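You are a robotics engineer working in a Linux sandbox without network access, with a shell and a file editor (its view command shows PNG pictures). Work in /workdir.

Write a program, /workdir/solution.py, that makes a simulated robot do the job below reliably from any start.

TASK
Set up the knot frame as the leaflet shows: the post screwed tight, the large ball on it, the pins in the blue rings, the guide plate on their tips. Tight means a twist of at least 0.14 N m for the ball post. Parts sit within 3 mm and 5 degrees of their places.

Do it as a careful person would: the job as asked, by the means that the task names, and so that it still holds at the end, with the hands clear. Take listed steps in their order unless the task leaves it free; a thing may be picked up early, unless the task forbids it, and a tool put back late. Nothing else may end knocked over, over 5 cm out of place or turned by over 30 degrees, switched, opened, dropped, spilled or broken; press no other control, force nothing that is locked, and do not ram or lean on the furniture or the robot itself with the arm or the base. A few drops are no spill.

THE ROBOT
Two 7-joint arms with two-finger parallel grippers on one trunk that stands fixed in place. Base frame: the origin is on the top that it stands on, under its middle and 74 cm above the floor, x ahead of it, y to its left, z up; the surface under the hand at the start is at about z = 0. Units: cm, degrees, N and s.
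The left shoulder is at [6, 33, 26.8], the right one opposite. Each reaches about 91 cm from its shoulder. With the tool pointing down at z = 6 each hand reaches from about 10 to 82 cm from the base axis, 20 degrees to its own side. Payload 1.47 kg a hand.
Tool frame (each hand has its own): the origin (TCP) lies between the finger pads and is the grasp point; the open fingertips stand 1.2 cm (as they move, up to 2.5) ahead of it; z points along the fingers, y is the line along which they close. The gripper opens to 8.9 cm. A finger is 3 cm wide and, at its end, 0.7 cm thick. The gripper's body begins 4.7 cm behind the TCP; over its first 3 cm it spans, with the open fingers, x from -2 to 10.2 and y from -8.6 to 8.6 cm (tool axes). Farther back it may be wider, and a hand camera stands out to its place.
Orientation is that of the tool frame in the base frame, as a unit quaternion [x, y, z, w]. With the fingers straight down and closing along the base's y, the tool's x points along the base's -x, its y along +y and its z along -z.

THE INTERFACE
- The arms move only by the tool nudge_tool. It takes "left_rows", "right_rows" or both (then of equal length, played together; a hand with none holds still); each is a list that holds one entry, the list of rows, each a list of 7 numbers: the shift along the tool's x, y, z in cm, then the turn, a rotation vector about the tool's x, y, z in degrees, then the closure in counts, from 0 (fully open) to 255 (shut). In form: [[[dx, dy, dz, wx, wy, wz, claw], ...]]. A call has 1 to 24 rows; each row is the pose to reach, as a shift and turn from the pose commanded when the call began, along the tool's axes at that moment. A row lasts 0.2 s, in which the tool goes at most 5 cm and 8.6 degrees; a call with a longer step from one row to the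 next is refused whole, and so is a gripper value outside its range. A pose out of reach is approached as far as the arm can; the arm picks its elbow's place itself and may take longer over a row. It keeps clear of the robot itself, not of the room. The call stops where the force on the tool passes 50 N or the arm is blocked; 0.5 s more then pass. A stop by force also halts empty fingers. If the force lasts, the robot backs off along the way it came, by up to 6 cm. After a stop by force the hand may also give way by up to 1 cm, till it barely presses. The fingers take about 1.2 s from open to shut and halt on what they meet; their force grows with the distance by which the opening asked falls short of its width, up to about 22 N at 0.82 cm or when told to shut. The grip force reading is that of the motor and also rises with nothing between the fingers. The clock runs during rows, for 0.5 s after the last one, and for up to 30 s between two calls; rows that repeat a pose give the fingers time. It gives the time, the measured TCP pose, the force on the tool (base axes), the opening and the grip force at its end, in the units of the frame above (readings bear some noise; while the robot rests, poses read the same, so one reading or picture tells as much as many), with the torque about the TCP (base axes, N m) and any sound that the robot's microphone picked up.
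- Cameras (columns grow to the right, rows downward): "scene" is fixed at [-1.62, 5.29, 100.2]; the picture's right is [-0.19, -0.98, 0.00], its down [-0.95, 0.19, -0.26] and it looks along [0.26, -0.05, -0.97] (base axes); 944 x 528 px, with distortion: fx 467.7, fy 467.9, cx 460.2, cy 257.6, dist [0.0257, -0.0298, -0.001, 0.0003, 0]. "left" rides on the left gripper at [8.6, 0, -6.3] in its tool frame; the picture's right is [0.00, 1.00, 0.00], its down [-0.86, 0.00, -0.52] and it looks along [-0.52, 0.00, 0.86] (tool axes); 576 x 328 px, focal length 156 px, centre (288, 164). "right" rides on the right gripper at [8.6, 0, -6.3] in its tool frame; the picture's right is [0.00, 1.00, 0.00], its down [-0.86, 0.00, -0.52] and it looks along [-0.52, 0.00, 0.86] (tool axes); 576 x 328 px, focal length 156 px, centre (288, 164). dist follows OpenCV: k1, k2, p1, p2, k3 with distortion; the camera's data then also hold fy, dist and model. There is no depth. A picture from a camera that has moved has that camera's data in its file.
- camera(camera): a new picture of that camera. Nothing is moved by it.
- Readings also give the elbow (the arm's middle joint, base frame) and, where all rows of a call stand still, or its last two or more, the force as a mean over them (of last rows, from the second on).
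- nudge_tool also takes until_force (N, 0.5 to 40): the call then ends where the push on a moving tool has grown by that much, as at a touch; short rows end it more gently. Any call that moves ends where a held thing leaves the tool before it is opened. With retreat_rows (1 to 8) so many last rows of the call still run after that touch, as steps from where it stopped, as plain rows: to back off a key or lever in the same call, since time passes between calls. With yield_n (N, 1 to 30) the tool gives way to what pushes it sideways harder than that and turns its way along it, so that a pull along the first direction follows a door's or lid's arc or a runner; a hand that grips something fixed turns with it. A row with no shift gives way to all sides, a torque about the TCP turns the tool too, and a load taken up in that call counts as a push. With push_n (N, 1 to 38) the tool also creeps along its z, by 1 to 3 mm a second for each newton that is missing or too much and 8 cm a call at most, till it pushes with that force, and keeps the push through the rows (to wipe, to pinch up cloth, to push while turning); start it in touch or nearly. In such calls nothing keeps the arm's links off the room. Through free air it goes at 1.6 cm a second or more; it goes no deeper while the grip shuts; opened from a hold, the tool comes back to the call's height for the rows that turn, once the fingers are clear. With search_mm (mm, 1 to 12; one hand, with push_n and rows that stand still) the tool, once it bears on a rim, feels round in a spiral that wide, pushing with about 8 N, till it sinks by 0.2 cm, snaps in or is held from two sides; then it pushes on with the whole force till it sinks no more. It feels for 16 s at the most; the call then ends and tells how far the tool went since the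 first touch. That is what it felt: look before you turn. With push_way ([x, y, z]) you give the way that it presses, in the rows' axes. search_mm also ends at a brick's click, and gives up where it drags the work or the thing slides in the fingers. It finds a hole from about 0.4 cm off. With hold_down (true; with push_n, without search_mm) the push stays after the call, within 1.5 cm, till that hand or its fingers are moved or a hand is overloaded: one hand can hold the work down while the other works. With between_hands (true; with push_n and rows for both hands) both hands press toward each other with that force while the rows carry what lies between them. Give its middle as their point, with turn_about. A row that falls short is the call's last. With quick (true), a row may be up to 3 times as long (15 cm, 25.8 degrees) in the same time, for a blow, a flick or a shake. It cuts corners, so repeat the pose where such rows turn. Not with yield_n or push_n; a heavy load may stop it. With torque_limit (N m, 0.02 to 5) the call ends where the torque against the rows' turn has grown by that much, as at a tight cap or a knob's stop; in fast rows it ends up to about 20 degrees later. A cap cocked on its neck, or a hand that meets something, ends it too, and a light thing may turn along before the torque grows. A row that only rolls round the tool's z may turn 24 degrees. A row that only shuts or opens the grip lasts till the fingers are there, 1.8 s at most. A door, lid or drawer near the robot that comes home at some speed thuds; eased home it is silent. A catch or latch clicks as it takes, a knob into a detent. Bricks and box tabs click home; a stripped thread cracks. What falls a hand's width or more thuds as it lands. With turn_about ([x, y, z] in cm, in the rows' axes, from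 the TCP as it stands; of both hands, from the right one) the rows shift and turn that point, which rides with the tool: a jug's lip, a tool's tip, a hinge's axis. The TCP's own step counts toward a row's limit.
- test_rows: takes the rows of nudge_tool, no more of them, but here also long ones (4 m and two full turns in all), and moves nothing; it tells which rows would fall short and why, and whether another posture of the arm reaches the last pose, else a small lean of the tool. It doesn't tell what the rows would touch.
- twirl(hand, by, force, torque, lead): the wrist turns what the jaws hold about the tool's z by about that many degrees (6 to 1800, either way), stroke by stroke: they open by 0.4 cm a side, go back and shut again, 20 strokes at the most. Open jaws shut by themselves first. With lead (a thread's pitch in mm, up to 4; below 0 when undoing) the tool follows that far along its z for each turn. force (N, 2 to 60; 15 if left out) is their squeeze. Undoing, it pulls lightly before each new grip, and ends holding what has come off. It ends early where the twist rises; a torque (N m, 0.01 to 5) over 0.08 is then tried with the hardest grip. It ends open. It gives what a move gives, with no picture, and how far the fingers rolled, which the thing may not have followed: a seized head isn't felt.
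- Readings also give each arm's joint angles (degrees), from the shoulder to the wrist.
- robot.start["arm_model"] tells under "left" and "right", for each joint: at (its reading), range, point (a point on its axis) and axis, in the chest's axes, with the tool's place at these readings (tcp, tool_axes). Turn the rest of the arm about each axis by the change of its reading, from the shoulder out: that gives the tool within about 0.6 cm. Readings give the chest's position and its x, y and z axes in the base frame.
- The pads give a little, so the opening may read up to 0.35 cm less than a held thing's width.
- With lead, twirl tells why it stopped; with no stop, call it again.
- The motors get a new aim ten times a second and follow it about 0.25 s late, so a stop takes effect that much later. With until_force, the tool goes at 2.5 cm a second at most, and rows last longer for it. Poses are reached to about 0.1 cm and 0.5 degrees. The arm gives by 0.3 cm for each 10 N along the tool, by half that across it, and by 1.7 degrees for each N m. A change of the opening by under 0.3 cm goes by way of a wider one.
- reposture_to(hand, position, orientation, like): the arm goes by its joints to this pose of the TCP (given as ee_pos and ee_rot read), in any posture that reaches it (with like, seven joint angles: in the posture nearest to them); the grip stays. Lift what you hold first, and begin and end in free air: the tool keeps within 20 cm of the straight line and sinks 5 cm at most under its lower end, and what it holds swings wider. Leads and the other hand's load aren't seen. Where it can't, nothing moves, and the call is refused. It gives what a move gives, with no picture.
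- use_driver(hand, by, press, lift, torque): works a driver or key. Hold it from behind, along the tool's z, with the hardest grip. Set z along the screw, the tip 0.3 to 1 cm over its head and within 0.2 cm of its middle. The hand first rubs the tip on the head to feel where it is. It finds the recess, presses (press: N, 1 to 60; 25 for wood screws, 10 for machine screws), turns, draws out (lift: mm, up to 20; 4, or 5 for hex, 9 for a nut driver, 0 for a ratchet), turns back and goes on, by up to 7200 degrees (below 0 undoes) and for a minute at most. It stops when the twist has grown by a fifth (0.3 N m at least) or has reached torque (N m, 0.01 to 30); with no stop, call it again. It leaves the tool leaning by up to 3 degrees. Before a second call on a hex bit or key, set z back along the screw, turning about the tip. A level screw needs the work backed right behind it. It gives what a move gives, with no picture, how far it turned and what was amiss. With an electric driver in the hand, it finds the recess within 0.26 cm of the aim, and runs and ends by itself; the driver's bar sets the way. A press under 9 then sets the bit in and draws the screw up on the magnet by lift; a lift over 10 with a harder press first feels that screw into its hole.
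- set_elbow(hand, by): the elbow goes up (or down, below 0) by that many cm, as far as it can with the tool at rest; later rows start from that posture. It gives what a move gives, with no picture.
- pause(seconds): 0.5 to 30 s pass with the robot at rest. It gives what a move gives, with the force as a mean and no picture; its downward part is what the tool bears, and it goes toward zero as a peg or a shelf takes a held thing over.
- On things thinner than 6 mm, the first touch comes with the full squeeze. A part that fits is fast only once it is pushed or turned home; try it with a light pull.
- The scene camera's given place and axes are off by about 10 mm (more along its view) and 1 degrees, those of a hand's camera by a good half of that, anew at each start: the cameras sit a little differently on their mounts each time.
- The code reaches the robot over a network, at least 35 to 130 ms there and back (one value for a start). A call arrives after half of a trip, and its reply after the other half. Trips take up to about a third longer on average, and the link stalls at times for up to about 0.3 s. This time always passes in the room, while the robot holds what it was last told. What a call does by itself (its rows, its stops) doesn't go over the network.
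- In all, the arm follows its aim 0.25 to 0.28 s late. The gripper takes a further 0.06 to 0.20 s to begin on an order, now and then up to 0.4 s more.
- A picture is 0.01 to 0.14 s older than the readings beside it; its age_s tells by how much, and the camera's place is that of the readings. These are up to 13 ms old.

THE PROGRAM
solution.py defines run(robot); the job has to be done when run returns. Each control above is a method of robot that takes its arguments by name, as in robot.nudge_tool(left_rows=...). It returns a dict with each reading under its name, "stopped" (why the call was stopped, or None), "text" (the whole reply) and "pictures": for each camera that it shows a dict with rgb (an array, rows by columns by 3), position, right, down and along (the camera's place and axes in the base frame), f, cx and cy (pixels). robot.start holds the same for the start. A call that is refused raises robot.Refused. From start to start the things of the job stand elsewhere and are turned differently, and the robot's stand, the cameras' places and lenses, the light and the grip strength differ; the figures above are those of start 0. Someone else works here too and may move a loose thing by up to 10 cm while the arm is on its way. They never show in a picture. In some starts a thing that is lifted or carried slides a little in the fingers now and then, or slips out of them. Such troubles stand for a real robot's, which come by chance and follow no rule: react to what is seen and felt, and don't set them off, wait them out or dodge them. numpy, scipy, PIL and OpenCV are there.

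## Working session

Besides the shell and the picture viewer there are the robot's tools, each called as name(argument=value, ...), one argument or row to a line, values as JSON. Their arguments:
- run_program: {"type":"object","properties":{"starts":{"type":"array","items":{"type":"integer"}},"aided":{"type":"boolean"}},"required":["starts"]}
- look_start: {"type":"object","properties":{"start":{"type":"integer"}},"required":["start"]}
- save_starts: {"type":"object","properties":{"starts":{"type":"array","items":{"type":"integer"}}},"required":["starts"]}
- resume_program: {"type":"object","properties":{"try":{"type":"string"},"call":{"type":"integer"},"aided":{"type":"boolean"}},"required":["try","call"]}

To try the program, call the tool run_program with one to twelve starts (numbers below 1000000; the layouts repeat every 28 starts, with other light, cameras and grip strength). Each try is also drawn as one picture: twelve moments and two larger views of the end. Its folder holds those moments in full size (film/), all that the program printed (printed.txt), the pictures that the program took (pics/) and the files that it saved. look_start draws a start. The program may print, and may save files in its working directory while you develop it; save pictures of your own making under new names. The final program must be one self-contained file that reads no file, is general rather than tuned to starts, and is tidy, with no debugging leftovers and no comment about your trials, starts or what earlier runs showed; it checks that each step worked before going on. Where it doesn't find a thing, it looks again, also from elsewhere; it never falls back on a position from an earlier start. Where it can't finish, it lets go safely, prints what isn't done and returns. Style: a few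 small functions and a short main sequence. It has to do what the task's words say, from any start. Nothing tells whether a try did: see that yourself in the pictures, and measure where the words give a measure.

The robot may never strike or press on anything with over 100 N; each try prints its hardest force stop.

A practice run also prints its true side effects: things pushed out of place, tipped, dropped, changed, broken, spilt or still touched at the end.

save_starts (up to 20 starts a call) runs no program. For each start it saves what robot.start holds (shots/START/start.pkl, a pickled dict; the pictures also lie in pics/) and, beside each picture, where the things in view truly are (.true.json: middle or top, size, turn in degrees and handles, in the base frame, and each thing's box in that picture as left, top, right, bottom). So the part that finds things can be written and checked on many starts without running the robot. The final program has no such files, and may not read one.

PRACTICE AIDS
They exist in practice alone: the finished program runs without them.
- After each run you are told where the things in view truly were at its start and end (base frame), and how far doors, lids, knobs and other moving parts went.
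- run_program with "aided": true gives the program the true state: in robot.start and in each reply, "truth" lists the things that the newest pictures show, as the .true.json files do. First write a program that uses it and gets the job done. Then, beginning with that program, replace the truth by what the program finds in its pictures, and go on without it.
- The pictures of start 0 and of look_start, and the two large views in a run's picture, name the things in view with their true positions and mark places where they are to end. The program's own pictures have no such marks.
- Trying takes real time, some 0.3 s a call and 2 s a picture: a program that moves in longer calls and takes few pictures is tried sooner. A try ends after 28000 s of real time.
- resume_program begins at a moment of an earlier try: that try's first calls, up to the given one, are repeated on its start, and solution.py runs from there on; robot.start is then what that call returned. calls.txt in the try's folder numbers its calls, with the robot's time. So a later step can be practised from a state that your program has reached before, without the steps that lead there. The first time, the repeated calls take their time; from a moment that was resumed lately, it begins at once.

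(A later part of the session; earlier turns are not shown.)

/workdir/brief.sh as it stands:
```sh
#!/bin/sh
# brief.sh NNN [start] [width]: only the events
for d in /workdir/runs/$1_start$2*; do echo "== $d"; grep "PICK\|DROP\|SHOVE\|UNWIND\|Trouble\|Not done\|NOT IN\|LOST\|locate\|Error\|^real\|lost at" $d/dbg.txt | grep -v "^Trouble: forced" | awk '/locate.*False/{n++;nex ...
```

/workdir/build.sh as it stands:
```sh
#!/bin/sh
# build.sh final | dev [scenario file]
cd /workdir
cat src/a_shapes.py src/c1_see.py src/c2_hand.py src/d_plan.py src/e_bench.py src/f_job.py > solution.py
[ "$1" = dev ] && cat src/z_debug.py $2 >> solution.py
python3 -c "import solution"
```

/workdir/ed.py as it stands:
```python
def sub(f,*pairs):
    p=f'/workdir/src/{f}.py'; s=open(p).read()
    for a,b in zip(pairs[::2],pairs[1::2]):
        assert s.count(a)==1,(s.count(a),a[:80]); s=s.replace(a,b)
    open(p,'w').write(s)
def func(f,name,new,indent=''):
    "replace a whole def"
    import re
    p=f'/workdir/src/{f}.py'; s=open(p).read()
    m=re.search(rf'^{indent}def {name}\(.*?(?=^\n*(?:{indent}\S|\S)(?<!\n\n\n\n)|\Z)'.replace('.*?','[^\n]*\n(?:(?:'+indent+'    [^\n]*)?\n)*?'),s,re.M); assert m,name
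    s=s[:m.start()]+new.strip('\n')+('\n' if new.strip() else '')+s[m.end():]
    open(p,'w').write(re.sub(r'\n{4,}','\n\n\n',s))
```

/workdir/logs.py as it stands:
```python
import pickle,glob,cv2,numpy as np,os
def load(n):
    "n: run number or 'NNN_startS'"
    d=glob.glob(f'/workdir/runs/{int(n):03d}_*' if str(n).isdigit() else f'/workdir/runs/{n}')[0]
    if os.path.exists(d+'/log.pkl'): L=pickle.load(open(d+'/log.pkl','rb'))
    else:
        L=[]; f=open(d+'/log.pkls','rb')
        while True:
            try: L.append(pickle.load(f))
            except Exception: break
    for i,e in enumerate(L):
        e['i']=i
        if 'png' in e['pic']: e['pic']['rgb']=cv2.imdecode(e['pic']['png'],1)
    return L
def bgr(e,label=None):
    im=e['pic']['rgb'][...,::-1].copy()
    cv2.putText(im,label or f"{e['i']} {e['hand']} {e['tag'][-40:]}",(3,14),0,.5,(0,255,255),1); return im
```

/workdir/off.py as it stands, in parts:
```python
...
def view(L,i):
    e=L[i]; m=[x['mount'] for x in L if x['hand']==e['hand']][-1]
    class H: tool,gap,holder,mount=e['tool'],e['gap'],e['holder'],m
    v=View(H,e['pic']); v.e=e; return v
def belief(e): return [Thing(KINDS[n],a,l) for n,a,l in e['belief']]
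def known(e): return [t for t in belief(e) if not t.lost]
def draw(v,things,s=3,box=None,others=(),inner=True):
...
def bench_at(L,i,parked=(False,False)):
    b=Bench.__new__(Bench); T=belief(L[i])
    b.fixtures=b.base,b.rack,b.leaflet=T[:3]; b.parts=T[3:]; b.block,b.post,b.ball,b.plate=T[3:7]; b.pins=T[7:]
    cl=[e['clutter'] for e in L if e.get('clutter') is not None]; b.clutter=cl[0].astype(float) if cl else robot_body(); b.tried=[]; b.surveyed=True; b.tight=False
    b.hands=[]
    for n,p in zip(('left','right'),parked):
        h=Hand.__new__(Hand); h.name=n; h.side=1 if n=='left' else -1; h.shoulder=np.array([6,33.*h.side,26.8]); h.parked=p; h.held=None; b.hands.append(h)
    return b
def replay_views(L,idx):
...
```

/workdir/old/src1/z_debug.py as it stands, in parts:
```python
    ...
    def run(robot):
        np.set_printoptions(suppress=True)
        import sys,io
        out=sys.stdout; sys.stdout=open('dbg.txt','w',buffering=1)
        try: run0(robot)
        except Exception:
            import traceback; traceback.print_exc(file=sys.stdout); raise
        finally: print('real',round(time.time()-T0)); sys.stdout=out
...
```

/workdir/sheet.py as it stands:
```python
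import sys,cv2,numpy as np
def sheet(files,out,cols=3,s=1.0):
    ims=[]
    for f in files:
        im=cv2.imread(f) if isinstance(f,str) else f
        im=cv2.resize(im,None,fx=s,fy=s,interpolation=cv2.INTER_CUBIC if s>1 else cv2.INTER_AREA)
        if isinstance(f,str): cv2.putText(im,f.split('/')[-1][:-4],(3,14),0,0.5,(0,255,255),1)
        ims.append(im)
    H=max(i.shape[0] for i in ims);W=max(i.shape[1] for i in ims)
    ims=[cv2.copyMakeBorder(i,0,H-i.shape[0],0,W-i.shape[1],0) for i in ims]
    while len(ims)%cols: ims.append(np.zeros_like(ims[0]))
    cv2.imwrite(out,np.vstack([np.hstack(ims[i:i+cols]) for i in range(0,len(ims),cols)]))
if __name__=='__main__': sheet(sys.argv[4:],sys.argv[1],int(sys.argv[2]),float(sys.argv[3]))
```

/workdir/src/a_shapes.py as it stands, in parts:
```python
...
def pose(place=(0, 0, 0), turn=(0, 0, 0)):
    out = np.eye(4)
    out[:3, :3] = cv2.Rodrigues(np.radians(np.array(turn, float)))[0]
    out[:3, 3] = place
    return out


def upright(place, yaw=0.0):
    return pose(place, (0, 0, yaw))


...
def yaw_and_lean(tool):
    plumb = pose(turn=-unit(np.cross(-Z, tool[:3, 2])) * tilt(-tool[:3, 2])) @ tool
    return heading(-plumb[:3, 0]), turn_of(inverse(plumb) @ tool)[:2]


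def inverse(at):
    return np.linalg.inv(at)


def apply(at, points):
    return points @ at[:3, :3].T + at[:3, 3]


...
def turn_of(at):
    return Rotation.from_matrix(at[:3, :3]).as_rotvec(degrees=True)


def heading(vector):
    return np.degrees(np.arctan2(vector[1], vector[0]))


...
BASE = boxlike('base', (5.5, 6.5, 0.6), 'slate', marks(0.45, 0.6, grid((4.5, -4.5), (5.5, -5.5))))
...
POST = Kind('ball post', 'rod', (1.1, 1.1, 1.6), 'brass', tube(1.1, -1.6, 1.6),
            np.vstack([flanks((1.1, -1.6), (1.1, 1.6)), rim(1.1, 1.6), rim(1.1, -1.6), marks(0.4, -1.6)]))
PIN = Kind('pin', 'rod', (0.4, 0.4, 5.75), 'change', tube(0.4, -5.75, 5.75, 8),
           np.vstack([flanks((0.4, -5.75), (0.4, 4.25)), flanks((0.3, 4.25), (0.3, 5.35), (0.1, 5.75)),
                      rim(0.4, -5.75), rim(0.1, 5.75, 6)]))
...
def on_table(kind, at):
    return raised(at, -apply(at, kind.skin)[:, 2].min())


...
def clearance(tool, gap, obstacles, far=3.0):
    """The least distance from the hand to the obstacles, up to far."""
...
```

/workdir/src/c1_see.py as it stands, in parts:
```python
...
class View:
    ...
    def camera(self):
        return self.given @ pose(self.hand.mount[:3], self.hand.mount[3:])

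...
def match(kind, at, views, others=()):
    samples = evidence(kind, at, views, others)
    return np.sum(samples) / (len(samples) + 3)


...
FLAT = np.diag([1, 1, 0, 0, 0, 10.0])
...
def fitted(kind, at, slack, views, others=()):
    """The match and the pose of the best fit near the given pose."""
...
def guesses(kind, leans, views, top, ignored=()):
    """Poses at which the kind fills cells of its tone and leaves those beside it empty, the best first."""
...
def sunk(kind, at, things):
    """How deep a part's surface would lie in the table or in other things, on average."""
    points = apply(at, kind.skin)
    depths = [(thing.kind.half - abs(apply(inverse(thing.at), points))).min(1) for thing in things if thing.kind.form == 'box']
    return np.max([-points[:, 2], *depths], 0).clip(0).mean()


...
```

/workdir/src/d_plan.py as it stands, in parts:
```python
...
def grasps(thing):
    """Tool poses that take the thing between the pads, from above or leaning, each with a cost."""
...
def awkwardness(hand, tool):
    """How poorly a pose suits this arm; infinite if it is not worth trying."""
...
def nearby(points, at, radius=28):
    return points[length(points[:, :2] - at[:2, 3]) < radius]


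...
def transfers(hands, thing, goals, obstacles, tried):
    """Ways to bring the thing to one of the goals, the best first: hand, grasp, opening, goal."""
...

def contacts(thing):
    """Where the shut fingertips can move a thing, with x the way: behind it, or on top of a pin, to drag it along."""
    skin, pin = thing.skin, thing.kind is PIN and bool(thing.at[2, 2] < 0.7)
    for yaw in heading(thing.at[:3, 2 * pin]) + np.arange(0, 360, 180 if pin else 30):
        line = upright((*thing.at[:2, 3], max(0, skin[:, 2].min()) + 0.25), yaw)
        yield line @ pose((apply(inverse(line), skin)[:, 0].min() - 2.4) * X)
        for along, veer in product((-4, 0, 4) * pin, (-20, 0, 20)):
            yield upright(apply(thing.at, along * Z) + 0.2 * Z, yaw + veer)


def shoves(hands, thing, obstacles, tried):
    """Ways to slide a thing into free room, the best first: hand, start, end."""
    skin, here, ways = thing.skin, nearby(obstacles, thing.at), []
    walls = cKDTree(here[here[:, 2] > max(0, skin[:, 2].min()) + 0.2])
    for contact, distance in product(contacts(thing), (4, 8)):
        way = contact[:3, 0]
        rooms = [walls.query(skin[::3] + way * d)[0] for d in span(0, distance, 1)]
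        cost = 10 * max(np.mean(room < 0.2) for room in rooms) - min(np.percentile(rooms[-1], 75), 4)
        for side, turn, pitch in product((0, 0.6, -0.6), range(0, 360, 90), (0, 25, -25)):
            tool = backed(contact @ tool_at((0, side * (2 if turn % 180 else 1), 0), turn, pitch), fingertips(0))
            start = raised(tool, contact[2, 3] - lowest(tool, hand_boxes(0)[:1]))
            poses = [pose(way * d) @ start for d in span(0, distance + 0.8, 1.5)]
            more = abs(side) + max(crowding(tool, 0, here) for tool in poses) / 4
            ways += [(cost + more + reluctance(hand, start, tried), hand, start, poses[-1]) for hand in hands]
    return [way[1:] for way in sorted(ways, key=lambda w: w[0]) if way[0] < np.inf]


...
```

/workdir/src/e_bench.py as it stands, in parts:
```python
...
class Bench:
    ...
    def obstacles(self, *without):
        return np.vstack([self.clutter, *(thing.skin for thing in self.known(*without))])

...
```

```bash
cd /workdir; for s in 3 5 10 12 15 18; do echo "== $s"; grep "DROP\|SHOVE\|Trouble\|Not done\|NOT IN\|LOST\|CLIMB\|sighted\|locate.*False" runs/039_start$s/dbg.txt | grep -v "Trouble: forced" | sed 's/ v[0-9]*\]/]/; s/FORCED //; s/ off .*//; s/\([0-9]\.[0-9]\)[0-9]/\1/g' | cut -c1-100; done
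```

```text
== 3
Trouble: the pin block is not in the fingers
[140]   sighted pin block 1 38.3 17.0 1.2 t0;
[182] DROP pin block 28.4 4.0 7.9
[198]   sighted pin block 3 28.2 3.9 2.4 t2; 28.1 3.9 2.8 t20; 28.2 4.0 2.7 t22;
[255] DROP ball post 28.3 4.0 10.3
[273]   sighted ball post 5 28.3 4.0 5.8 t0; 28.6 4.1 5.7 t40; 28.1 3.7 5.7 t46;
[477] DROP large ball 28.2 4.0 10.8
[494]   sighted large ball 1 14.9 33.6 1.9 t0;
Trouble: the left hand does not get where it should
Trouble: the left hand does not get where it should
Trouble: the left hand does not get where it should
Trouble: the right hand does not get where it should
Trouble: the right hand does not get where it should
Trouble: the right hand does not get where it should
[701]   sighted large ball 1 18.1 32.7 1.9 t0;
[872] DROP pin 25.3 1.9 12.5
[901]   sighted pin 2 19.6 2.4 1.1 t98; 18.7 2.1 2.6 t113;
[1260] DROP guide plate 28.1 3.9 16.0
[1278]   sighted guide plate 1 28.3 4.1 11.6 t1;
== 5
[115] DROP pin block 26.9 -5.0 8.9
[131]   sighted pin block 2 25.3 -1.2 2.8 t16; 25.1 -1.1 2.7 t22;
[232] DROP ball post 28.3 -6.0 8.1
[250]   sighted ball post 1 28.3 -6.0 5.8 t1;
[445] DROP large ball 28.2 -5.7 12.1
[463]   sighted large ball 0
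[474]   sighted large ball 0
[502]   sighted large ball 0
[528]   sighted large ball 1 53.0 -39.2 1.9 t0;
[857]   confirm1 guide plate -0.0 LOST err -7.8 1.7 0.0 yaw -3.0
Trouble: the guide plate does not lie as it did
[874]   sighted guide plate 1 45.7 0.0 0.5 t0;
[945] DROP guide plate 29.4 -6.2 15.6
[962]   sighted guide plate 1 27.8 -6.3 12.3 t24;
== 10
[120] DROP pin block 28.3 3.5 9.8
[137]   sighted pin block 0
[149]   sighted pin block 1 28.7 -4.4 2.1 t20;
[241]   sighted pin block 1 16.1 -5.4 2.8 t90;
[304]   sighted pin block 1 16.0 -6.0 2.8 t90;
[368]   sighted pin block 1 15.9 -6.0 2.8 t90;
[446]   sighted pin block 1 15.9 -6.0 2.8 t90;
[579]   confirm1 ball post 0.0 LOST err -7.5 -1.7 0.0
Trouble: the ball post does not lie as it did
[596]   sighted ball post 1 31.2 16.9 1.6 t0;
[654] DROP ball post 26.9 5.1 8.6
[671]   sighted ball post 3 27.1 4.9 5.2 t2; 26.7 4.5 5.5 t33; 26.7 5.2 5.4 t38;
[920] DROP large ball 28.1 3.9 10.6
[938]   sighted large ball 1 28.2 4.0 8.5 t1;
[1101] DROP pin 29.1 5.9 11.4
[1131]   sighted pin 0
[1160]   sighted pin 2 30.5 5.9 4.5 t42; 25.2 2.5 5.3 t26;
[1174]   locate pin False [0.3]   err 4.2 -0.0 -2.4 tilt 42.4/0 0.4s
[1199]   locate pin False [0.2]   err -1.0 0.5 -1.6 tilt 25.6/0 0.4s
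[1226]   sighted pin 0
[1239]   sighted pin 0
[1250]   sighted pin 0
[1262]   sighted pin 0
[1289]   sighted pin 0
[1301]   sighted pin 0
[1330]   sighted pin 0
[1342]   sighted pin 0
[1354]   sighted pin 0
[1365]   sighted pin 0
[1392]   sighted pin 0
Trouble: the pin is nowhere to be seen
[1438]   sighted pin 2 24.2 9.6 1.2 t85; 24.9 9.5 1.6 t91;
Trouble: the end of the pin is not to be felt
[1601]   sighted pin 1 37.5 -0.1 0.4 t90;
[1616] SHOVE pin 37.8 -0.3 0.4
[1668]   sighted pin 1 37.5 -4.3 0.4 t90;
[1898] DROP guide plate 28.5 4.0 14.6
[1914]   sighted guide plate 1 28.6 4.1 13.2 t0;
== 12
[124] DROP pin block 28.3 -5.9 9.1
[140]   sighted pin block 2 28.3 -5.9 2.4 t0; 28.2 -6.0 2.7 t21;
[210] DROP ball post 27.7 -5.7 10.2
[227]   sighted ball post 1 15.4 1.2 1.1 t90;
[303]   sighted ball post 2 15.9 7.9 1.1 t90; 38.3 25.2 1.1 t90;
[390]   sighted ball post 2 16.0 8.0 1.1 t90; 38.3 25.0 1.1 t90;
[698] DROP large ball 28.2 -5.7 10.8
[716]   sighted large ball 0
[727]   sighted large ball 0
[755]   sighted large ball 0
[783]   sighted large ball 1 46.3 -30.5 1.9 t0;
[908] DROP pin 26.3 -8.0 11.4
[951]   sighted pin 2 26.3 -8.0 6.9 t0; 25.8 -7.7 5.7 t9;
[1181] DROP guide plate 28.4 -5.6 15.2
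[1198]   sighted guide plate 1 28.3 -6.0 11.7 t0;
== 15
[123]   confirm1 pin block 0.0 LOST err -2.7 -9.3 -0.0 yaw -2.7
Trouble: the pin block does not lie as it did
[137]   sighted pin block 1 41.5 29.0 1.2 t0;
[179] DROP pin block 28.3 4.0 9.7
[196]   sighted pin block 3 28.2 3.9 3.0 t1; 28.2 3.9 3.1 t19; 28.2 4.0 3.1 t20;
[312] DROP ball post 28.4 4.0 8.8
[330]   sighted ball post 1 30.6 -1.9 2.8 t2;
[414]   confirm3 ball post -0.0 LOST err 12.0 0.9 4.7 tilt 0.0/90 head 0/-92.0
[425]   sighted ball post 1 16.3 3.0 1.1 t90;
[494]   sighted ball post 1 36.0 21.0 1.1 t90;
[784] DROP large ball 27.8 4.4 11.6
[803]   sighted large ball 1 28.3 3.9 8.5 t0;
[921] DROP pin 26.2 6.0 13.3
[949]   sighted pin 2 26.2 6.0 6.9 t0; 26.4 6.1 5.7 t180;
[1108] DROP guide plate 28.3 4.0 16.7
[1125]   sighted guide plate 1 28.2 4.0 11.7 t0;
== 18
[80]   locate pin block False [0.3, 0.1, 0.3, 0.3, 0.3, 0.3, -0.0]    6.8s
[100]   sighted pin block 1 12.1 14.5 1.2 t0;
[169] DROP pin block 23.3 -0.9 8.6
[186]   sighted pin block 3 23.2 -1.0 2.4 t1; 23.1 -1.0 2.8 t21; 23.2 -1.0 2.7 t21;
[263] DROP ball post 23.2 -0.7 10.4
[288]   sighted ball post 3 21.1 3.9 2.8 t0; 20.8 4.5 3.3 t36; 21.8 4.0 3.2 t35;
[396]   CLIMBED from 12.4 to 30.1 24.5 30.4
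[414]   sighted ball post 1 36.0 19.9 1.1 t90;
Trouble: the ball post is not in the fingers
[487]   sighted ball post 2 42.4 15.2 1.1 t90; 32.4 29.9 1.1 t90;
[772] DROP large ball 22.5 -2.4 10.2
[790]   sighted large ball 1 32.3 -13.5 1.9 t0;
[915] DROP pin 21.6 -5.1 12.9
[972]   sighted pin 3 17.5 -6.1 1.2 t99; 17.2 -6.7 1.9 t74; 18.9 -5.8 1.7 t85;
[1417] DROP guide plate 23.4 -1.5 16.6
[1444]   sighted guide plate 1 23.1 -1.1 12.7 t15;
```

```bash
cd /workdir; cat > t57.py <<'E'
from off import *
L=load('039_start0')
b=bench_at(L,40); post=b.post
print(post.at,post.lost)
sheet([draw(view(L,i),[post],3,520,b.known(post)) for i in(34,35,36)],'o.png',3,1)
others=b.obstacles(post)
for t in b.known(post): print(t.kind.name,t.at[:3,3],round(cKDTree(t.skin).query(post.skin)[0].min(),2))
print('clutter',cKDTree(b.clutter).query(post.skin)[0].min())
here=nearby(others,post.at)
for cost,g in grasps(post):
    print(cost,np.r_[yaw_and_lean(g)].round(),[round(clearance(g,2.2+x,here[here[:,2]>.3]),2) for x in(.7,1.3)],[round(awkwardness(h,g),1) for h in b.hands])
print(len(shoves(b.hands,post,others,[])))
E
python3 t57.py; sed -n '/^\[268 v40\] SHOVE/,/^Trouble/p' runs/039_start0/dbg.txt | head
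```

```text
[[ 0.   -0.13  0.99 19.11]
 [ 0.    0.99  0.13 -5.05]
 [-1.    0.    0.    1.1 ]
 [ 0.    0.    0.    1.  ]] True
base [23.31  4.02  0.6 ] 1.28
pin rack [ 26.85 -12.03   1.1 ] 0.2
leaflet [51.19 -2.22 13.25] 23.67
pin block [23.26  3.97  2.49] 4.92
large ball [31.58 15.12  1.9 ] 19.97
guide plate [10.76 10.77  0.5 ] 13.64
pin [ 32.16 -14.81   6.15] 14.0
pin [ 28.62 -12.95   6.15] 10.09
pin [ 25.08 -11.1    6.15] 6.31
pin [21.53 -9.24  6.15] 2.99
clutter 12.643876919337917
0.0 [  8.  -0. -45.] [np.float64(-2.14), np.float64(-2.14)] [np.float64(10.0), np.float64(6.0)]
0.5 [  8.  -0. -45.] [np.float64(-2.14), np.float64(-2.14)] [np.float64(10.1), np.float64(6.0)]
0.0 [  8.   0. -30.] [np.float64(-0.71), np.float64(-0.93)] [np.float64(6.1), np.float64(4.0)]
0.5 [  8.   0. -30.] [np.float64(-0.72), np.float64(-0.97)] [np.float64(6.4), np.float64(4.2)]
0.0 [  8.   0. -15.] [np.float64(-0.42), np.float64(-0.48)] [np.float64(1.2), np.float64(1.4)]
0.5 [  8.   0. -15.] [np.float64(-0.32), np.float64(-0.36)] [np.float64(1.2), np.float64(1.4)]
0.0 [8. 0. 0.] [np.float64(-1.46), np.float64(-1.46)] [np.float64(0.2), np.float64(0.4)]
0.5 [8. 0. 0.] [np.float64(-1.46), np.float64(-1.46)] [np.float64(0.2), np.float64(0.4)]
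0.0 [ 8. -0. 15.] [np.float64(-1.62), np.float64(-1.62)] [np.float64(1.2), np.float64(1.5)]
0.5 [ 8. -0. 15.] [np.float64(-1.62), np.float64(-1.62)] [np.float64(1.2), np.float64(1.5)]
0.0 [ 8. -0. 30.] [np.float64(-1.29), np.float64(-1.29)] [np.float64(2.2), np.float64(2.5)]
0.5 [ 8. -0. 30.] [np.float64(-1.08), np.float64(-1.08)] [np.float64(2.2), np.float64(2.5)]
0.0 [ 8.  0. 45.] [np.float64(-0.59), np.float64(-0.67)] [np.float64(3.4), np.float64(3.5)]
0.5 [ 8.  0. 45.] [np.float64(-0.74), np.float64(-0.67)] [np.float64(3.4), np.float64(3.5)]
0.0 [-172.   -0.  -45.] [np.float64(-1.78), np.float64(-1.78)] [np.float64(3.2), np.float64(3.0)]
0.5 [-172.   -0.  -45.] [np.float64(-1.78), np.float64(-1.78)] [np.float64(3.3), np.float64(3.0)]
0.0 [-172.    0.  -30.] [np.float64(-1.29), np.float64(-1.29)] [np.float64(2.1), np.float64(2.0)]
0.5 [-172.    0.  -30.] [np.float64(-1.08), np.float64(-1.08)] [np.float64(2.1), np.float64(2.0)]
0.0 [-172.    0.  -15.] [np.float64(-1.62), np.float64(-1.62)] [np.float64(1.1), np.float64(1.0)]
0.5 [-172.    0.  -15.] [np.float64(-1.62), np.float64(-1.62)] [np.float64(1.1), np.float64(1.0)]
0.0 [-172.    0.    0.] [np.float64(-1.46), np.float64(-1.46)] [np.float64(0.1), np.float64(0.0)]
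0.5 [-172.    0.    0.] [np.float64(-1.46), np.float64(-1.46)] [np.float64(0.1), np.float64(0.0)]
0.0 [-172.   -0.   15.] [np.float64(-0.42), np.float64(-0.48)] [np.float64(1.1), np.float64(1.0)]
0.5 [-172.   -0.   15.] [np.float64(-0.32), np.float64(-0.36)] [np.float64(1.1), np.float64(1.0)]
0.0 [-172.   -0.   30.] [np.float64(-0.71), np.float64(-0.93)] [np.float64(6.0), np.float64(3.6)]
0.5 [-172.   -0.   30.] [np.float64(-0.72), np.float64(-0.97)] [np.float64(6.2), np.float64(3.8)]
0.0 [-172.    0.   45.] [np.float64(-2.14), np.float64(-2.14)] [np.float64(9.9), np.float64(5.6)]
0.5 [-172.    0.   45.] [np.float64(-2.14), np.float64(-2.14)] [np.float64(10.0), np.float64(5.6)]
0
[268 v40] SHOVE ball post 19.11 -5.05 1.10
[268 v40]   shoved False
Trouble: there is no way to get the post screwed tight
```

View /workdir/o.png

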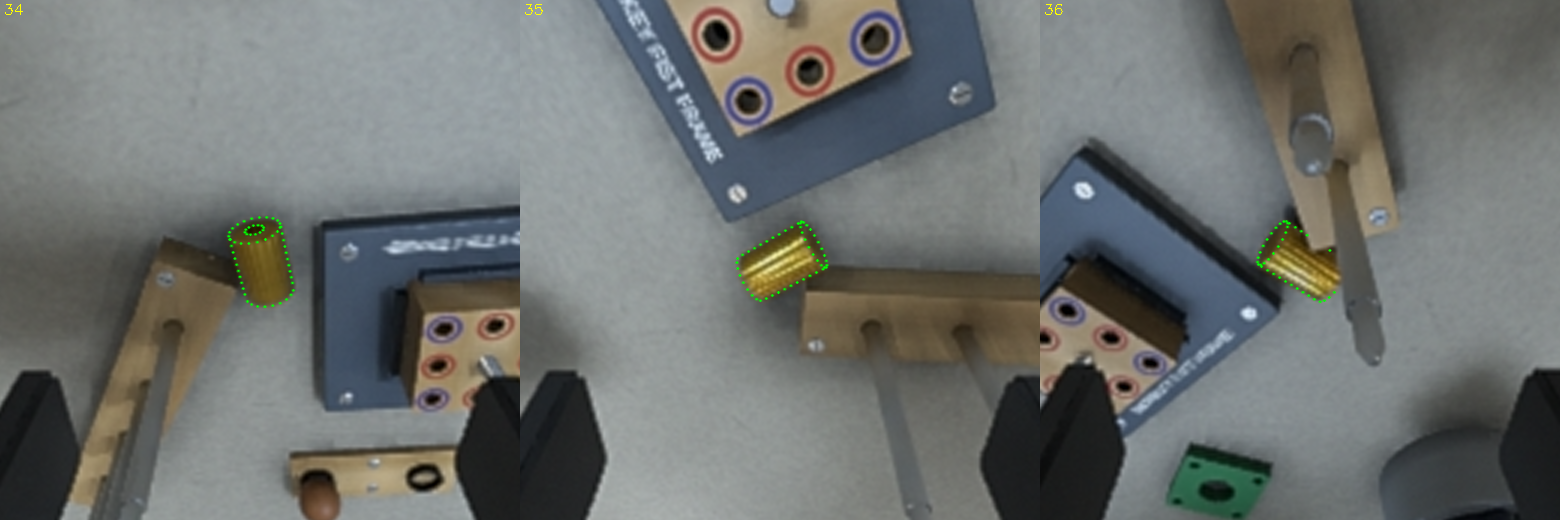

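```bash
cd /workdir; cat > t58.py <<'E'
from off import *
L=load('039_start0'); b=bench_at(L,40); post=b.post
others=b.obstacles(post); print('this case',len(shoves(b.hands,post,others,[])))
for h,s,e in shoves(b.hands,post,others,[])[:4]: print(h.name,s[:3,3],e[:3,3],np.r_[yaw_and_lean(s)].round())
tree=cKDTree(others[:,:2]); rng=np.random.default_rng(0); n=g=s=0; bad=[]
while n<120:
    post.at=upright((*rng.uniform((16,-20),(40,0)),1.1),rng.uniform(0,360))@pose(turn=(0,90,0))
    d=tree.query(post.skin[:,:2])[0].min()
    if not .1<d<1.5 or sunk(POST,post.at,b.known(post))>0: continue
    n+=1
    if transfers(b.hands,post,[pose((30,18,0))@pose((0,0,1.4))@pose(turn=turn_of(post.at))],others,[]): g+=1
    elif shoves(b.hands,post,others,[]): s+=1
    else: bad.append(post.at[:2,3].round(1).tolist())
print(n,'grasp',g,'shove',s,'none',bad)
E
(time python3 t58.py) 2>&1 | grep -v "^$\|user\|sys"; python3 - <<'E'
from ed import *
s=open('src/d_plan.py').read()
a=s.index('def contacts('); b=s.index('def shoves(')
s=s[:a]+'''def contacts(thing):
    """Where the shut fingertips can move a thing, with x the way: behind it, or on top of a lying rod, to drag it along."""
    kind, at, skin = thing.kind, thing.at, thing.skin
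    lying = kind.form == 'rod' and bool(abs(at[2, 2]) < 0.7)
    ahead = heading(at[:3, 2 * lying])
    for turn in range(0, 360, 180 if lying and kind is PIN else 30):
        way = upright((*at[:2, 3], max(0, skin[:, 2].min()) + 0.25), ahead + turn)
        yield way @ pose((apply(inverse(way), skin)[:, 0].min() - 2.4) * X)
    for along, turn in product((-0.7, 0, 0.7) * lying, (-20, 0, 20, 160, 180, 200)):
        yield upright(apply(at, along * kind.half[2] * Z) + (kind.half[0] - 0.2) * Z, ahead + turn)


'''+s[b:]
open('src/d_plan.py','w').write(s)
E
(time python3 t58.py) 2>&1 | grep -v "^$\|user\|sys"
```

```text
this case 0
120 grasp 16 shove 102 none [[20.0, -3.9], [21.9, -5.5]]
real	4m36.811s
Still running in the background as job /tmp/bash_jobs.1000/4af5db753bfa (pid 11332).
```

```bash
cd /workdir; cat /tmp/bash_jobs.1000/4af5db753bfa/stdout /tmp/bash_jobs.1000/4af5db753bfa/stderr; sed -n '/^def contacts/,/^def routes/p' src/d_plan.py
```

```text
this case 0
120 grasp 16 shove 102 none [[20.0, -3.9], [21.9, -5.5]]
real	4m36.811s
this case 272
left [18.   -5.2   4.39] [13.24 -5.83  4.39] [98.  0.  0.]
left [20.48 -3.73  4.39] [15.79 -2.7   4.39] [78. -0. -0.]
left [18.95 -3.86  4.39] [14.19 -4.49  4.39] [98.  0.  0.]
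left [20.06 -3.71  4.39] [15.3  -4.35  4.39] [98.  0.  0.]
120 grasp 16 shove 104 none []
real	9m30.753s
def contacts(thing):
    """Where the shut fingertips can move a thing, with x the way: behind it, or on top of a lying rod, to drag it along."""
    kind, at, skin = thing.kind, thing.at, thing.skin
    lying = kind.form == 'rod' and bool(abs(at[2, 2]) < 0.7)
    ahead = heading(at[:3, 2 * lying])
    for turn in range(0, 360, 180 if lying and kind is PIN else 30):
        way = upright((*at[:2, 3], max(0, skin[:, 2].min()) + 0.25), ahead + turn)
        yield way @ pose((apply(inverse(way), skin)[:, 0].min() - 2.4) * X)
    for along, turn in product((-0.7, 0, 0.7) * lying, (-20, 0, 20, 160, 180, 200)):
        yield upright(apply(at, along * kind.half[2] * Z) + (kind.half[0] - 0.2) * Z, ahead + turn)


def shoves(hands, thing, obstacles, tried):
    """Ways to slide a thing into free room, the best first: hand, start, end."""
    skin, here, ways = thing.skin, nearby(obstacles, thing.at), []
    walls = cKDTree(here[here[:, 2] > max(0, skin[:, 2].min()) + 0.2])
    for contact, distance in product(contacts(thing), (4, 8)):
        way = contact[:3, 0]
        rooms = [walls.query(skin[::3] + way * d)[0] for d in span(0, distance, 1)]
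        cost = 10 * max(np.mean(room < 0.2) for room in rooms) - min(np.percentile(rooms[-1], 75), 4)
        for side, turn, pitch in product((0, 0.6, -0.6), range(0, 360, 90), (0, 25, -25)):
            tool = backed(contact @ tool_at((0, side * (2 if turn % 180 else 1), 0), turn, pitch), fingertips(0))
            start = raised(tool, contact[2, 3] - lowest(tool, hand_boxes(0)[:1]))
            poses = [pose(way * d) @ start for d in span(0, distance + 0.8, 1.5)]
            more = abs(side) + max(crowding(tool, 0, here) for tool in poses) / 4
            ways += [(cost + more + reluctance(hand, start, tried), hand, start, poses[-1]) for hand in hands]
    return [way[1:] for way in sorted(ways, key=lambda w: w[0]) if way[0] < np.inf]


def routes(hand, start, goal, obstacles, held=None):
```

```bash
cd /workdir; cat > scen/again.py <<'E'
_run=run.__closure__ and None
def scenario(robot):
    robot.start['pictures']={n:robot.camera(camera=n)['pictures'][n] for n in('left','right')}
    f=globals().pop('scenario'); PLAIN(robot)
E
sed -i '1d' scen/again.py; sed -i 's/^_wrap()$/PLAIN=run\n_wrap()/' src/z_debug.py; ./build.sh dev scen/again.py; grep -n " 2[23][0-9]\.[0-9] s" runs/039_start0/calls.txt | head -12
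```

```text
124:124 221.5 s nudge_tool
125:125 221.6 s camera
126:126 221.8 s test_rows
127:127 226.0 s nudge_tool
128:128 226.1 s camera
129:129 226.3 s test_rows
130:130 230.5 s nudge_tool
131:131 230.7 s camera
132:132 231.4 s test_rows
133:133 233.4 s nudge_tool
134:134 233.5 s camera
135:135 233.7 s test_rows
```

resume_program(
  try="039_start0",
  call=130,
  aided=true,
)

```text
start 0: the program ran to its end; ended at 2131 s after 1024 calls; force stops 0; side effects: none; picture: runs/040_start0/film.png
truly, at the start (base frame, cm): pin block middle [12.5, -6.1, 1.3], turned 179.0 degrees; large core ball middle [31.6, 15.1, 1.9], turned 17.0 degrees; frame pin middle [21.5, -9.2, 6.2], turned 90.0 degrees; frame pin middle [25.0, -11.1, 6.2], turned 90.0 degrees; frame pin middle [28.6, -12.9, 6.2], turned 90.0 degrees; frame pin middle [32.1, -14.8, 6.2], turned 90.0 degrees; guide plate middle [10.8, 10.8, 0.5], turned 112.0 degrees; ball post middle [21.6, -17.6, 1.6], turned -79.0 degrees; knot frame leaflet middle [53.9, -1.8, 13.3], turned -90.0 degrees; small core ball middle [35.3, -2.9, 2.1], turned 90.0 degrees; spindle cap middle [38.8, 34.0, 0.9], turned -90.0 degrees; thumb nut middle [32.8, 35.0, 0.8], turned -90.0 degrees; red buckle tongue middle [22.9, 32.2, 0.7], turned -10.0 degrees; short post middle [32.1, 43.7, 3.1], turned 96.0 degrees; green bobbin middle [40.3, 48.5, 2.2], turned 90.0 degrees
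truly, at the end (base frame, cm): pin block middle [24.0, 14.9, 1.3], turned 180.0 degrees; large core ball middle [31.6, 15.1, 1.9], turned 17.0 degrees; frame pin middle [21.5, -9.2, 6.2], turned 90.0 degrees; frame pin middle [25.0, -11.1, 6.2], turned 90.0 degrees; frame pin middle [28.6, -12.9, 6.2], turned 90.0 degrees; frame pin middle [32.1, -14.8, 6.2], turned 90.0 degrees; guide plate middle [10.8, 10.8, 0.5], turned 112.0 degrees; ball post middle [19.1, -5.0, 1.1], turned 95.0 degrees; bobbin spindle middle [39.8, 62.6, 4.2], turned 90.0 degrees; long post middle [32.0, 78.5, 3.1], turned -95.0 degrees; cuff loom bed middle [25.4, 60.0, 2.1], turned -90.0 degrees; orange bobbin middle [40.3, 71.5, 2.2], turned 90.0 degrees; bobbin spindle middle [39.8, 57.4, 4.2], turned 90.0 degrees; green bobbin middle [40.3, 48.5, 2.2], turned 90.0 degrees; cuff loom leaflet middle [58.6, 60.0, 13.3], turned -90.0 degrees; short post middle [32.1, 43.7, 3.1], turned 96.0 degrees
```

```bash
cd /workdir; ./brief.sh 040 0 120; grep -A4 SHOVE runs/040_start0/dbg.txt | cut -c1-150
```

```text
== /workdir/runs/040_start0
   (3 not found)
Trouble: the base is nowhere to be seen
   (1 not found)
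Trouble: the base is nowhere to be seen
[424]   UNWIND left [-43. -61.  35. 131.  31. 102. -46.] [ 26. -42.  -1. 134.  -0.  88.  -5.] True
   (3 not found)
Trouble: the base is nowhere to be seen
   (1 not found)
[575]   locate ball post 19.1 -5.08 1.10 tilt 90 err 0.05 -0.08 0 tilt 90.0/89
[575] PICK pin block at 23.2 3.94 2.53 left yaw -180 lean -2,-0 room 0.6
[753]   NOT IN -0.27 -0.07 4.25
Trouble: the pin block does not go in
[801]   locate pin block 24.1 14.9 1.25 tilt 0 err 0.02 -0.01 -0.05 yaw -0.2
[801] PICK pin block at 24.1 14.9 1.25 left yaw 90 lean 0,0 room 0.8
[823]     lost at 24.0 14.0 9.96 aim 22.2 3.10 10.2 gap 0.01  7 (left hand): the held thing left the tool; the commanded
Trouble: the pin block is not in the fingers
[856]   locate pin block 24.9 15.2 1.25 tilt 0 err 0.02 -0.02 -0.05 yaw -0.3
[856] PICK pin block at 24.9 15.2 1.25 left yaw -178 lean 0,-0 room 0.6
[881]     lost at 23.1 7.09 10.1 aim 22.3 3.10 10.3 gap 0.0  8 (left hand): the held thing left the tool; the commanded 
Trouble: the pin block is not in the fingers
[914]   locate pin block 25.1 17.5 1.25 tilt 0 err -0.02 -0.04 -0.05 yaw 0.1
[921] PICK pin block at 25.1 17.5 1.25 left yaw 132 lean 0,-0 room 2.5
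[1099]   NOT IN -0.20 -0.06 4.41
Trouble: the pin block does not go in
[1148]   locate pin block 24.1 14.9 1.25 tilt 0 err 0.03 -0.02 -0.05 yaw 0.2
[1164] PICK pin block at 24.1 14.9 1.25 right yaw -81 lean 0,0 room 0.7
[1343]   NOT IN -0.03 0.22 4.76
Trouble: the pin block does not go in
[1391]   locate pin block 24.0 15.0 1.25 tilt 0 err 0.05 -0.04 -0.05 yaw -0.2
[1391] PICK pin block at 24.0 15.0 1.25 right yaw 100 lean 0,-0 room 0.7
[1578]   NOT IN 0.06 0.16 4.80
Trouble: the pin block does not go in
[1583]     lost at 23.8 15.0 5.50 aim 23.9 15.1 5.76 gap 0.0  22 (right hand): the held thing left the tool; the command
Trouble: the pin block is not in the fingers
[1617]   locate pin block 23.9 14.5 1.25 tilt 0 err 0 0.02 -0.05 yaw 0.7
[1617] PICK pin block at 23.9 14.5 1.25 right yaw -84 lean 0,-0 room 1.0
[1798]   NOT IN 0.21 0.04 4.27
Trouble: the pin block does not go in
[1847]   locate pin block 24.0 15.0 1.25 tilt 0 err 0 -0.02 -0.05 yaw 0.0
[1859]   UNWIND right [-105.   52.  150.  132.  -23.   95.   24.] [ 26. -42.  -0. 134.  -0.  88.  -5.] True
[1868] PICK pin block at 24.0 15.0 1.25 left yaw -100 lean 0,0 room 0.8
[1888]     lost at 23.4 11.4 9.97 aim 22.2 3.10 10.3 gap 0.0  8 (left hand): the held thing left the tool; the commanded
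Trouble: the pin block is not in the fingers
[1920]   locate pin block 20.1 14.3 1.25 tilt 0 err 0 0.01 -0.05 yaw -0.1
[1926] PICK pin block at 20.1 14.3 1.25 left yaw 115 lean 0,-0 room 1.3
[2103]   NOT IN 0.05 0.15 4.29
Trouble: the pin block does not go in
Not done: the pin block in its nest
Not done: the post screwed tight
Not done: the large ball on the post
Not done: the pins in the blue rings
Not done: the guide plate on their tips
real 1141
```

```bash
cd /workdir; grep -A1 "SURVEY" runs/040_start0/dbg.txt | cut -c1-220; cat > t59.py <<'E'
from off import *
L=load('040_start0')
for lo in (0,12,24,36):
    V,H=replay_views(L,range(lo,lo+3))
    G=guesses(BASE,(0,),V,4)
    print(lo,V[0].e['hand'],[ (round(float(s),2),at[:2,3].round(1).tolist(),round(heading(at[:3,0]))) for s,at in (fitted(BASE,on_table(BASE,g),FLAT,V) for g in G)])
    print('   guesses',[(g[:2,3].round(1).tolist(),round(heading(g[:3,0]))) for g in G],'true place',round(float(match(BASE,upright((23.27,4.03,.6)),V)),2))
    print('   belief',L[lo+11]['belief'][0][1][:2,3],L[lo+11]['mount'])
V,H=replay_views(L,range(36,48)); 
for v in V: v.hand.mount=L[60]['mount'] if L[60]['hand']==v.e['hand'] else v.hand.mount
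sheet([draw(view(L,i),[belief(L[60])[0]],2,400) for i in(39,40,41,45,46,47)],'o.png',3,1)
E
python3 t59.py
```

```text
[575 v51] SURVEY -0.47 -0.03 0.20 -0.03 -0.41 -0.46 | -0.20 0.62 -1.40 -0.28 0.17 -0.35 |
    base -1.01 -.95 yaw -.1;  rack .01 -.00 -.00 yaw .1; block -.04 -.06 .03 yaw .2 tilt 1.7/0;  post .05 -.08 tilt 9.0/89 head 8/95.0;  ball -.04 -.03 -.00; plate -.01 -.02 yaw .5;
0 left [(0.15, [23.3, 10.0], 0), (0.17, [23.3, 8.9], 0), (0.23, [-0.2, -1.1], 125), (0.22, [-0.0, -1.2], 120), (0.18, [0.6, -0.9], 116), (0.16, [23.3, 9.5], 0)]
   guesses [([23.3, 9.8], 0), ([23.3, 8.8], 0), ([-0.2, -0.9], 127), ([0.5, -1.2], 115), ([0.5, -0.5], 108), ([23.0, 9.2], 8)] true place 0.42
   belief [23.47 47.04] [0. 0. 0. 0. 0. 0.]
12 right [(0.05, [24.7, -2.6], 113), (0.05, [24.9, -2.6], 114), (0.05, [24.6, -1.6], 114), (0.2, [28.0, 3.8], -179), (0.25, [26.2, 3.8], 180), (0.01, [26.6, 3.4], 32)]
   guesses [([24.7, -2.2], 115), ([25.1, -2.2], 115), ([24.7, -1.2], 115), ([28.0, 3.6], 177), ([27.0, 3.6], 177), ([27.2, 3.1], 35)] true place 0.17
   belief [23.32  8.53] [0. 0. 0. 0. 0. 0.]
24 left [(0.01, [1.9, 1.5], 167), (0.09, [-0.6, 0.9], 22), (0.14, [0.1, -1.7], 18), (0.11, [0.8, -1.5], 30), (0.02, [3.5, 1.5], 175), (0.02, [3.7, 1.3], 177)]
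   guesses [([2.4, 1.0], 173), ([-0.4, 1.2], 27), ([0.0, -0.5], 19), ([1.6, -1.0], 38), ([3.1, 1.3], 177), ([3.5, 1.3], 177)] true place 0.43
   belief [24.29  0.31] [0. 0. 0. 0. 0. 0.]
36 right [(0.07, [53.3, -21.8], 25), (0.04, [52.3, -23.2], 19), (0.04, [51.1, -22.2], 15), (0.07, [55.6, -19.1], 110), (0.05, [54.5, -18.1], 114), (0.06, [24.6, -2.7], 14)]
   guesses [([52.7, -21.6], 19), ([52.7, -22.3], 15), ([52.0, -21.3], 15), ([55.2, -18.7], 115), ([54.5, -18.0], 115), ([25.0, -2.0], 19)] true place 0.23
   belief [22.26  3.1 ] [-0.2   0.62 -1.4  -0.28  0.17 -0.35]
```

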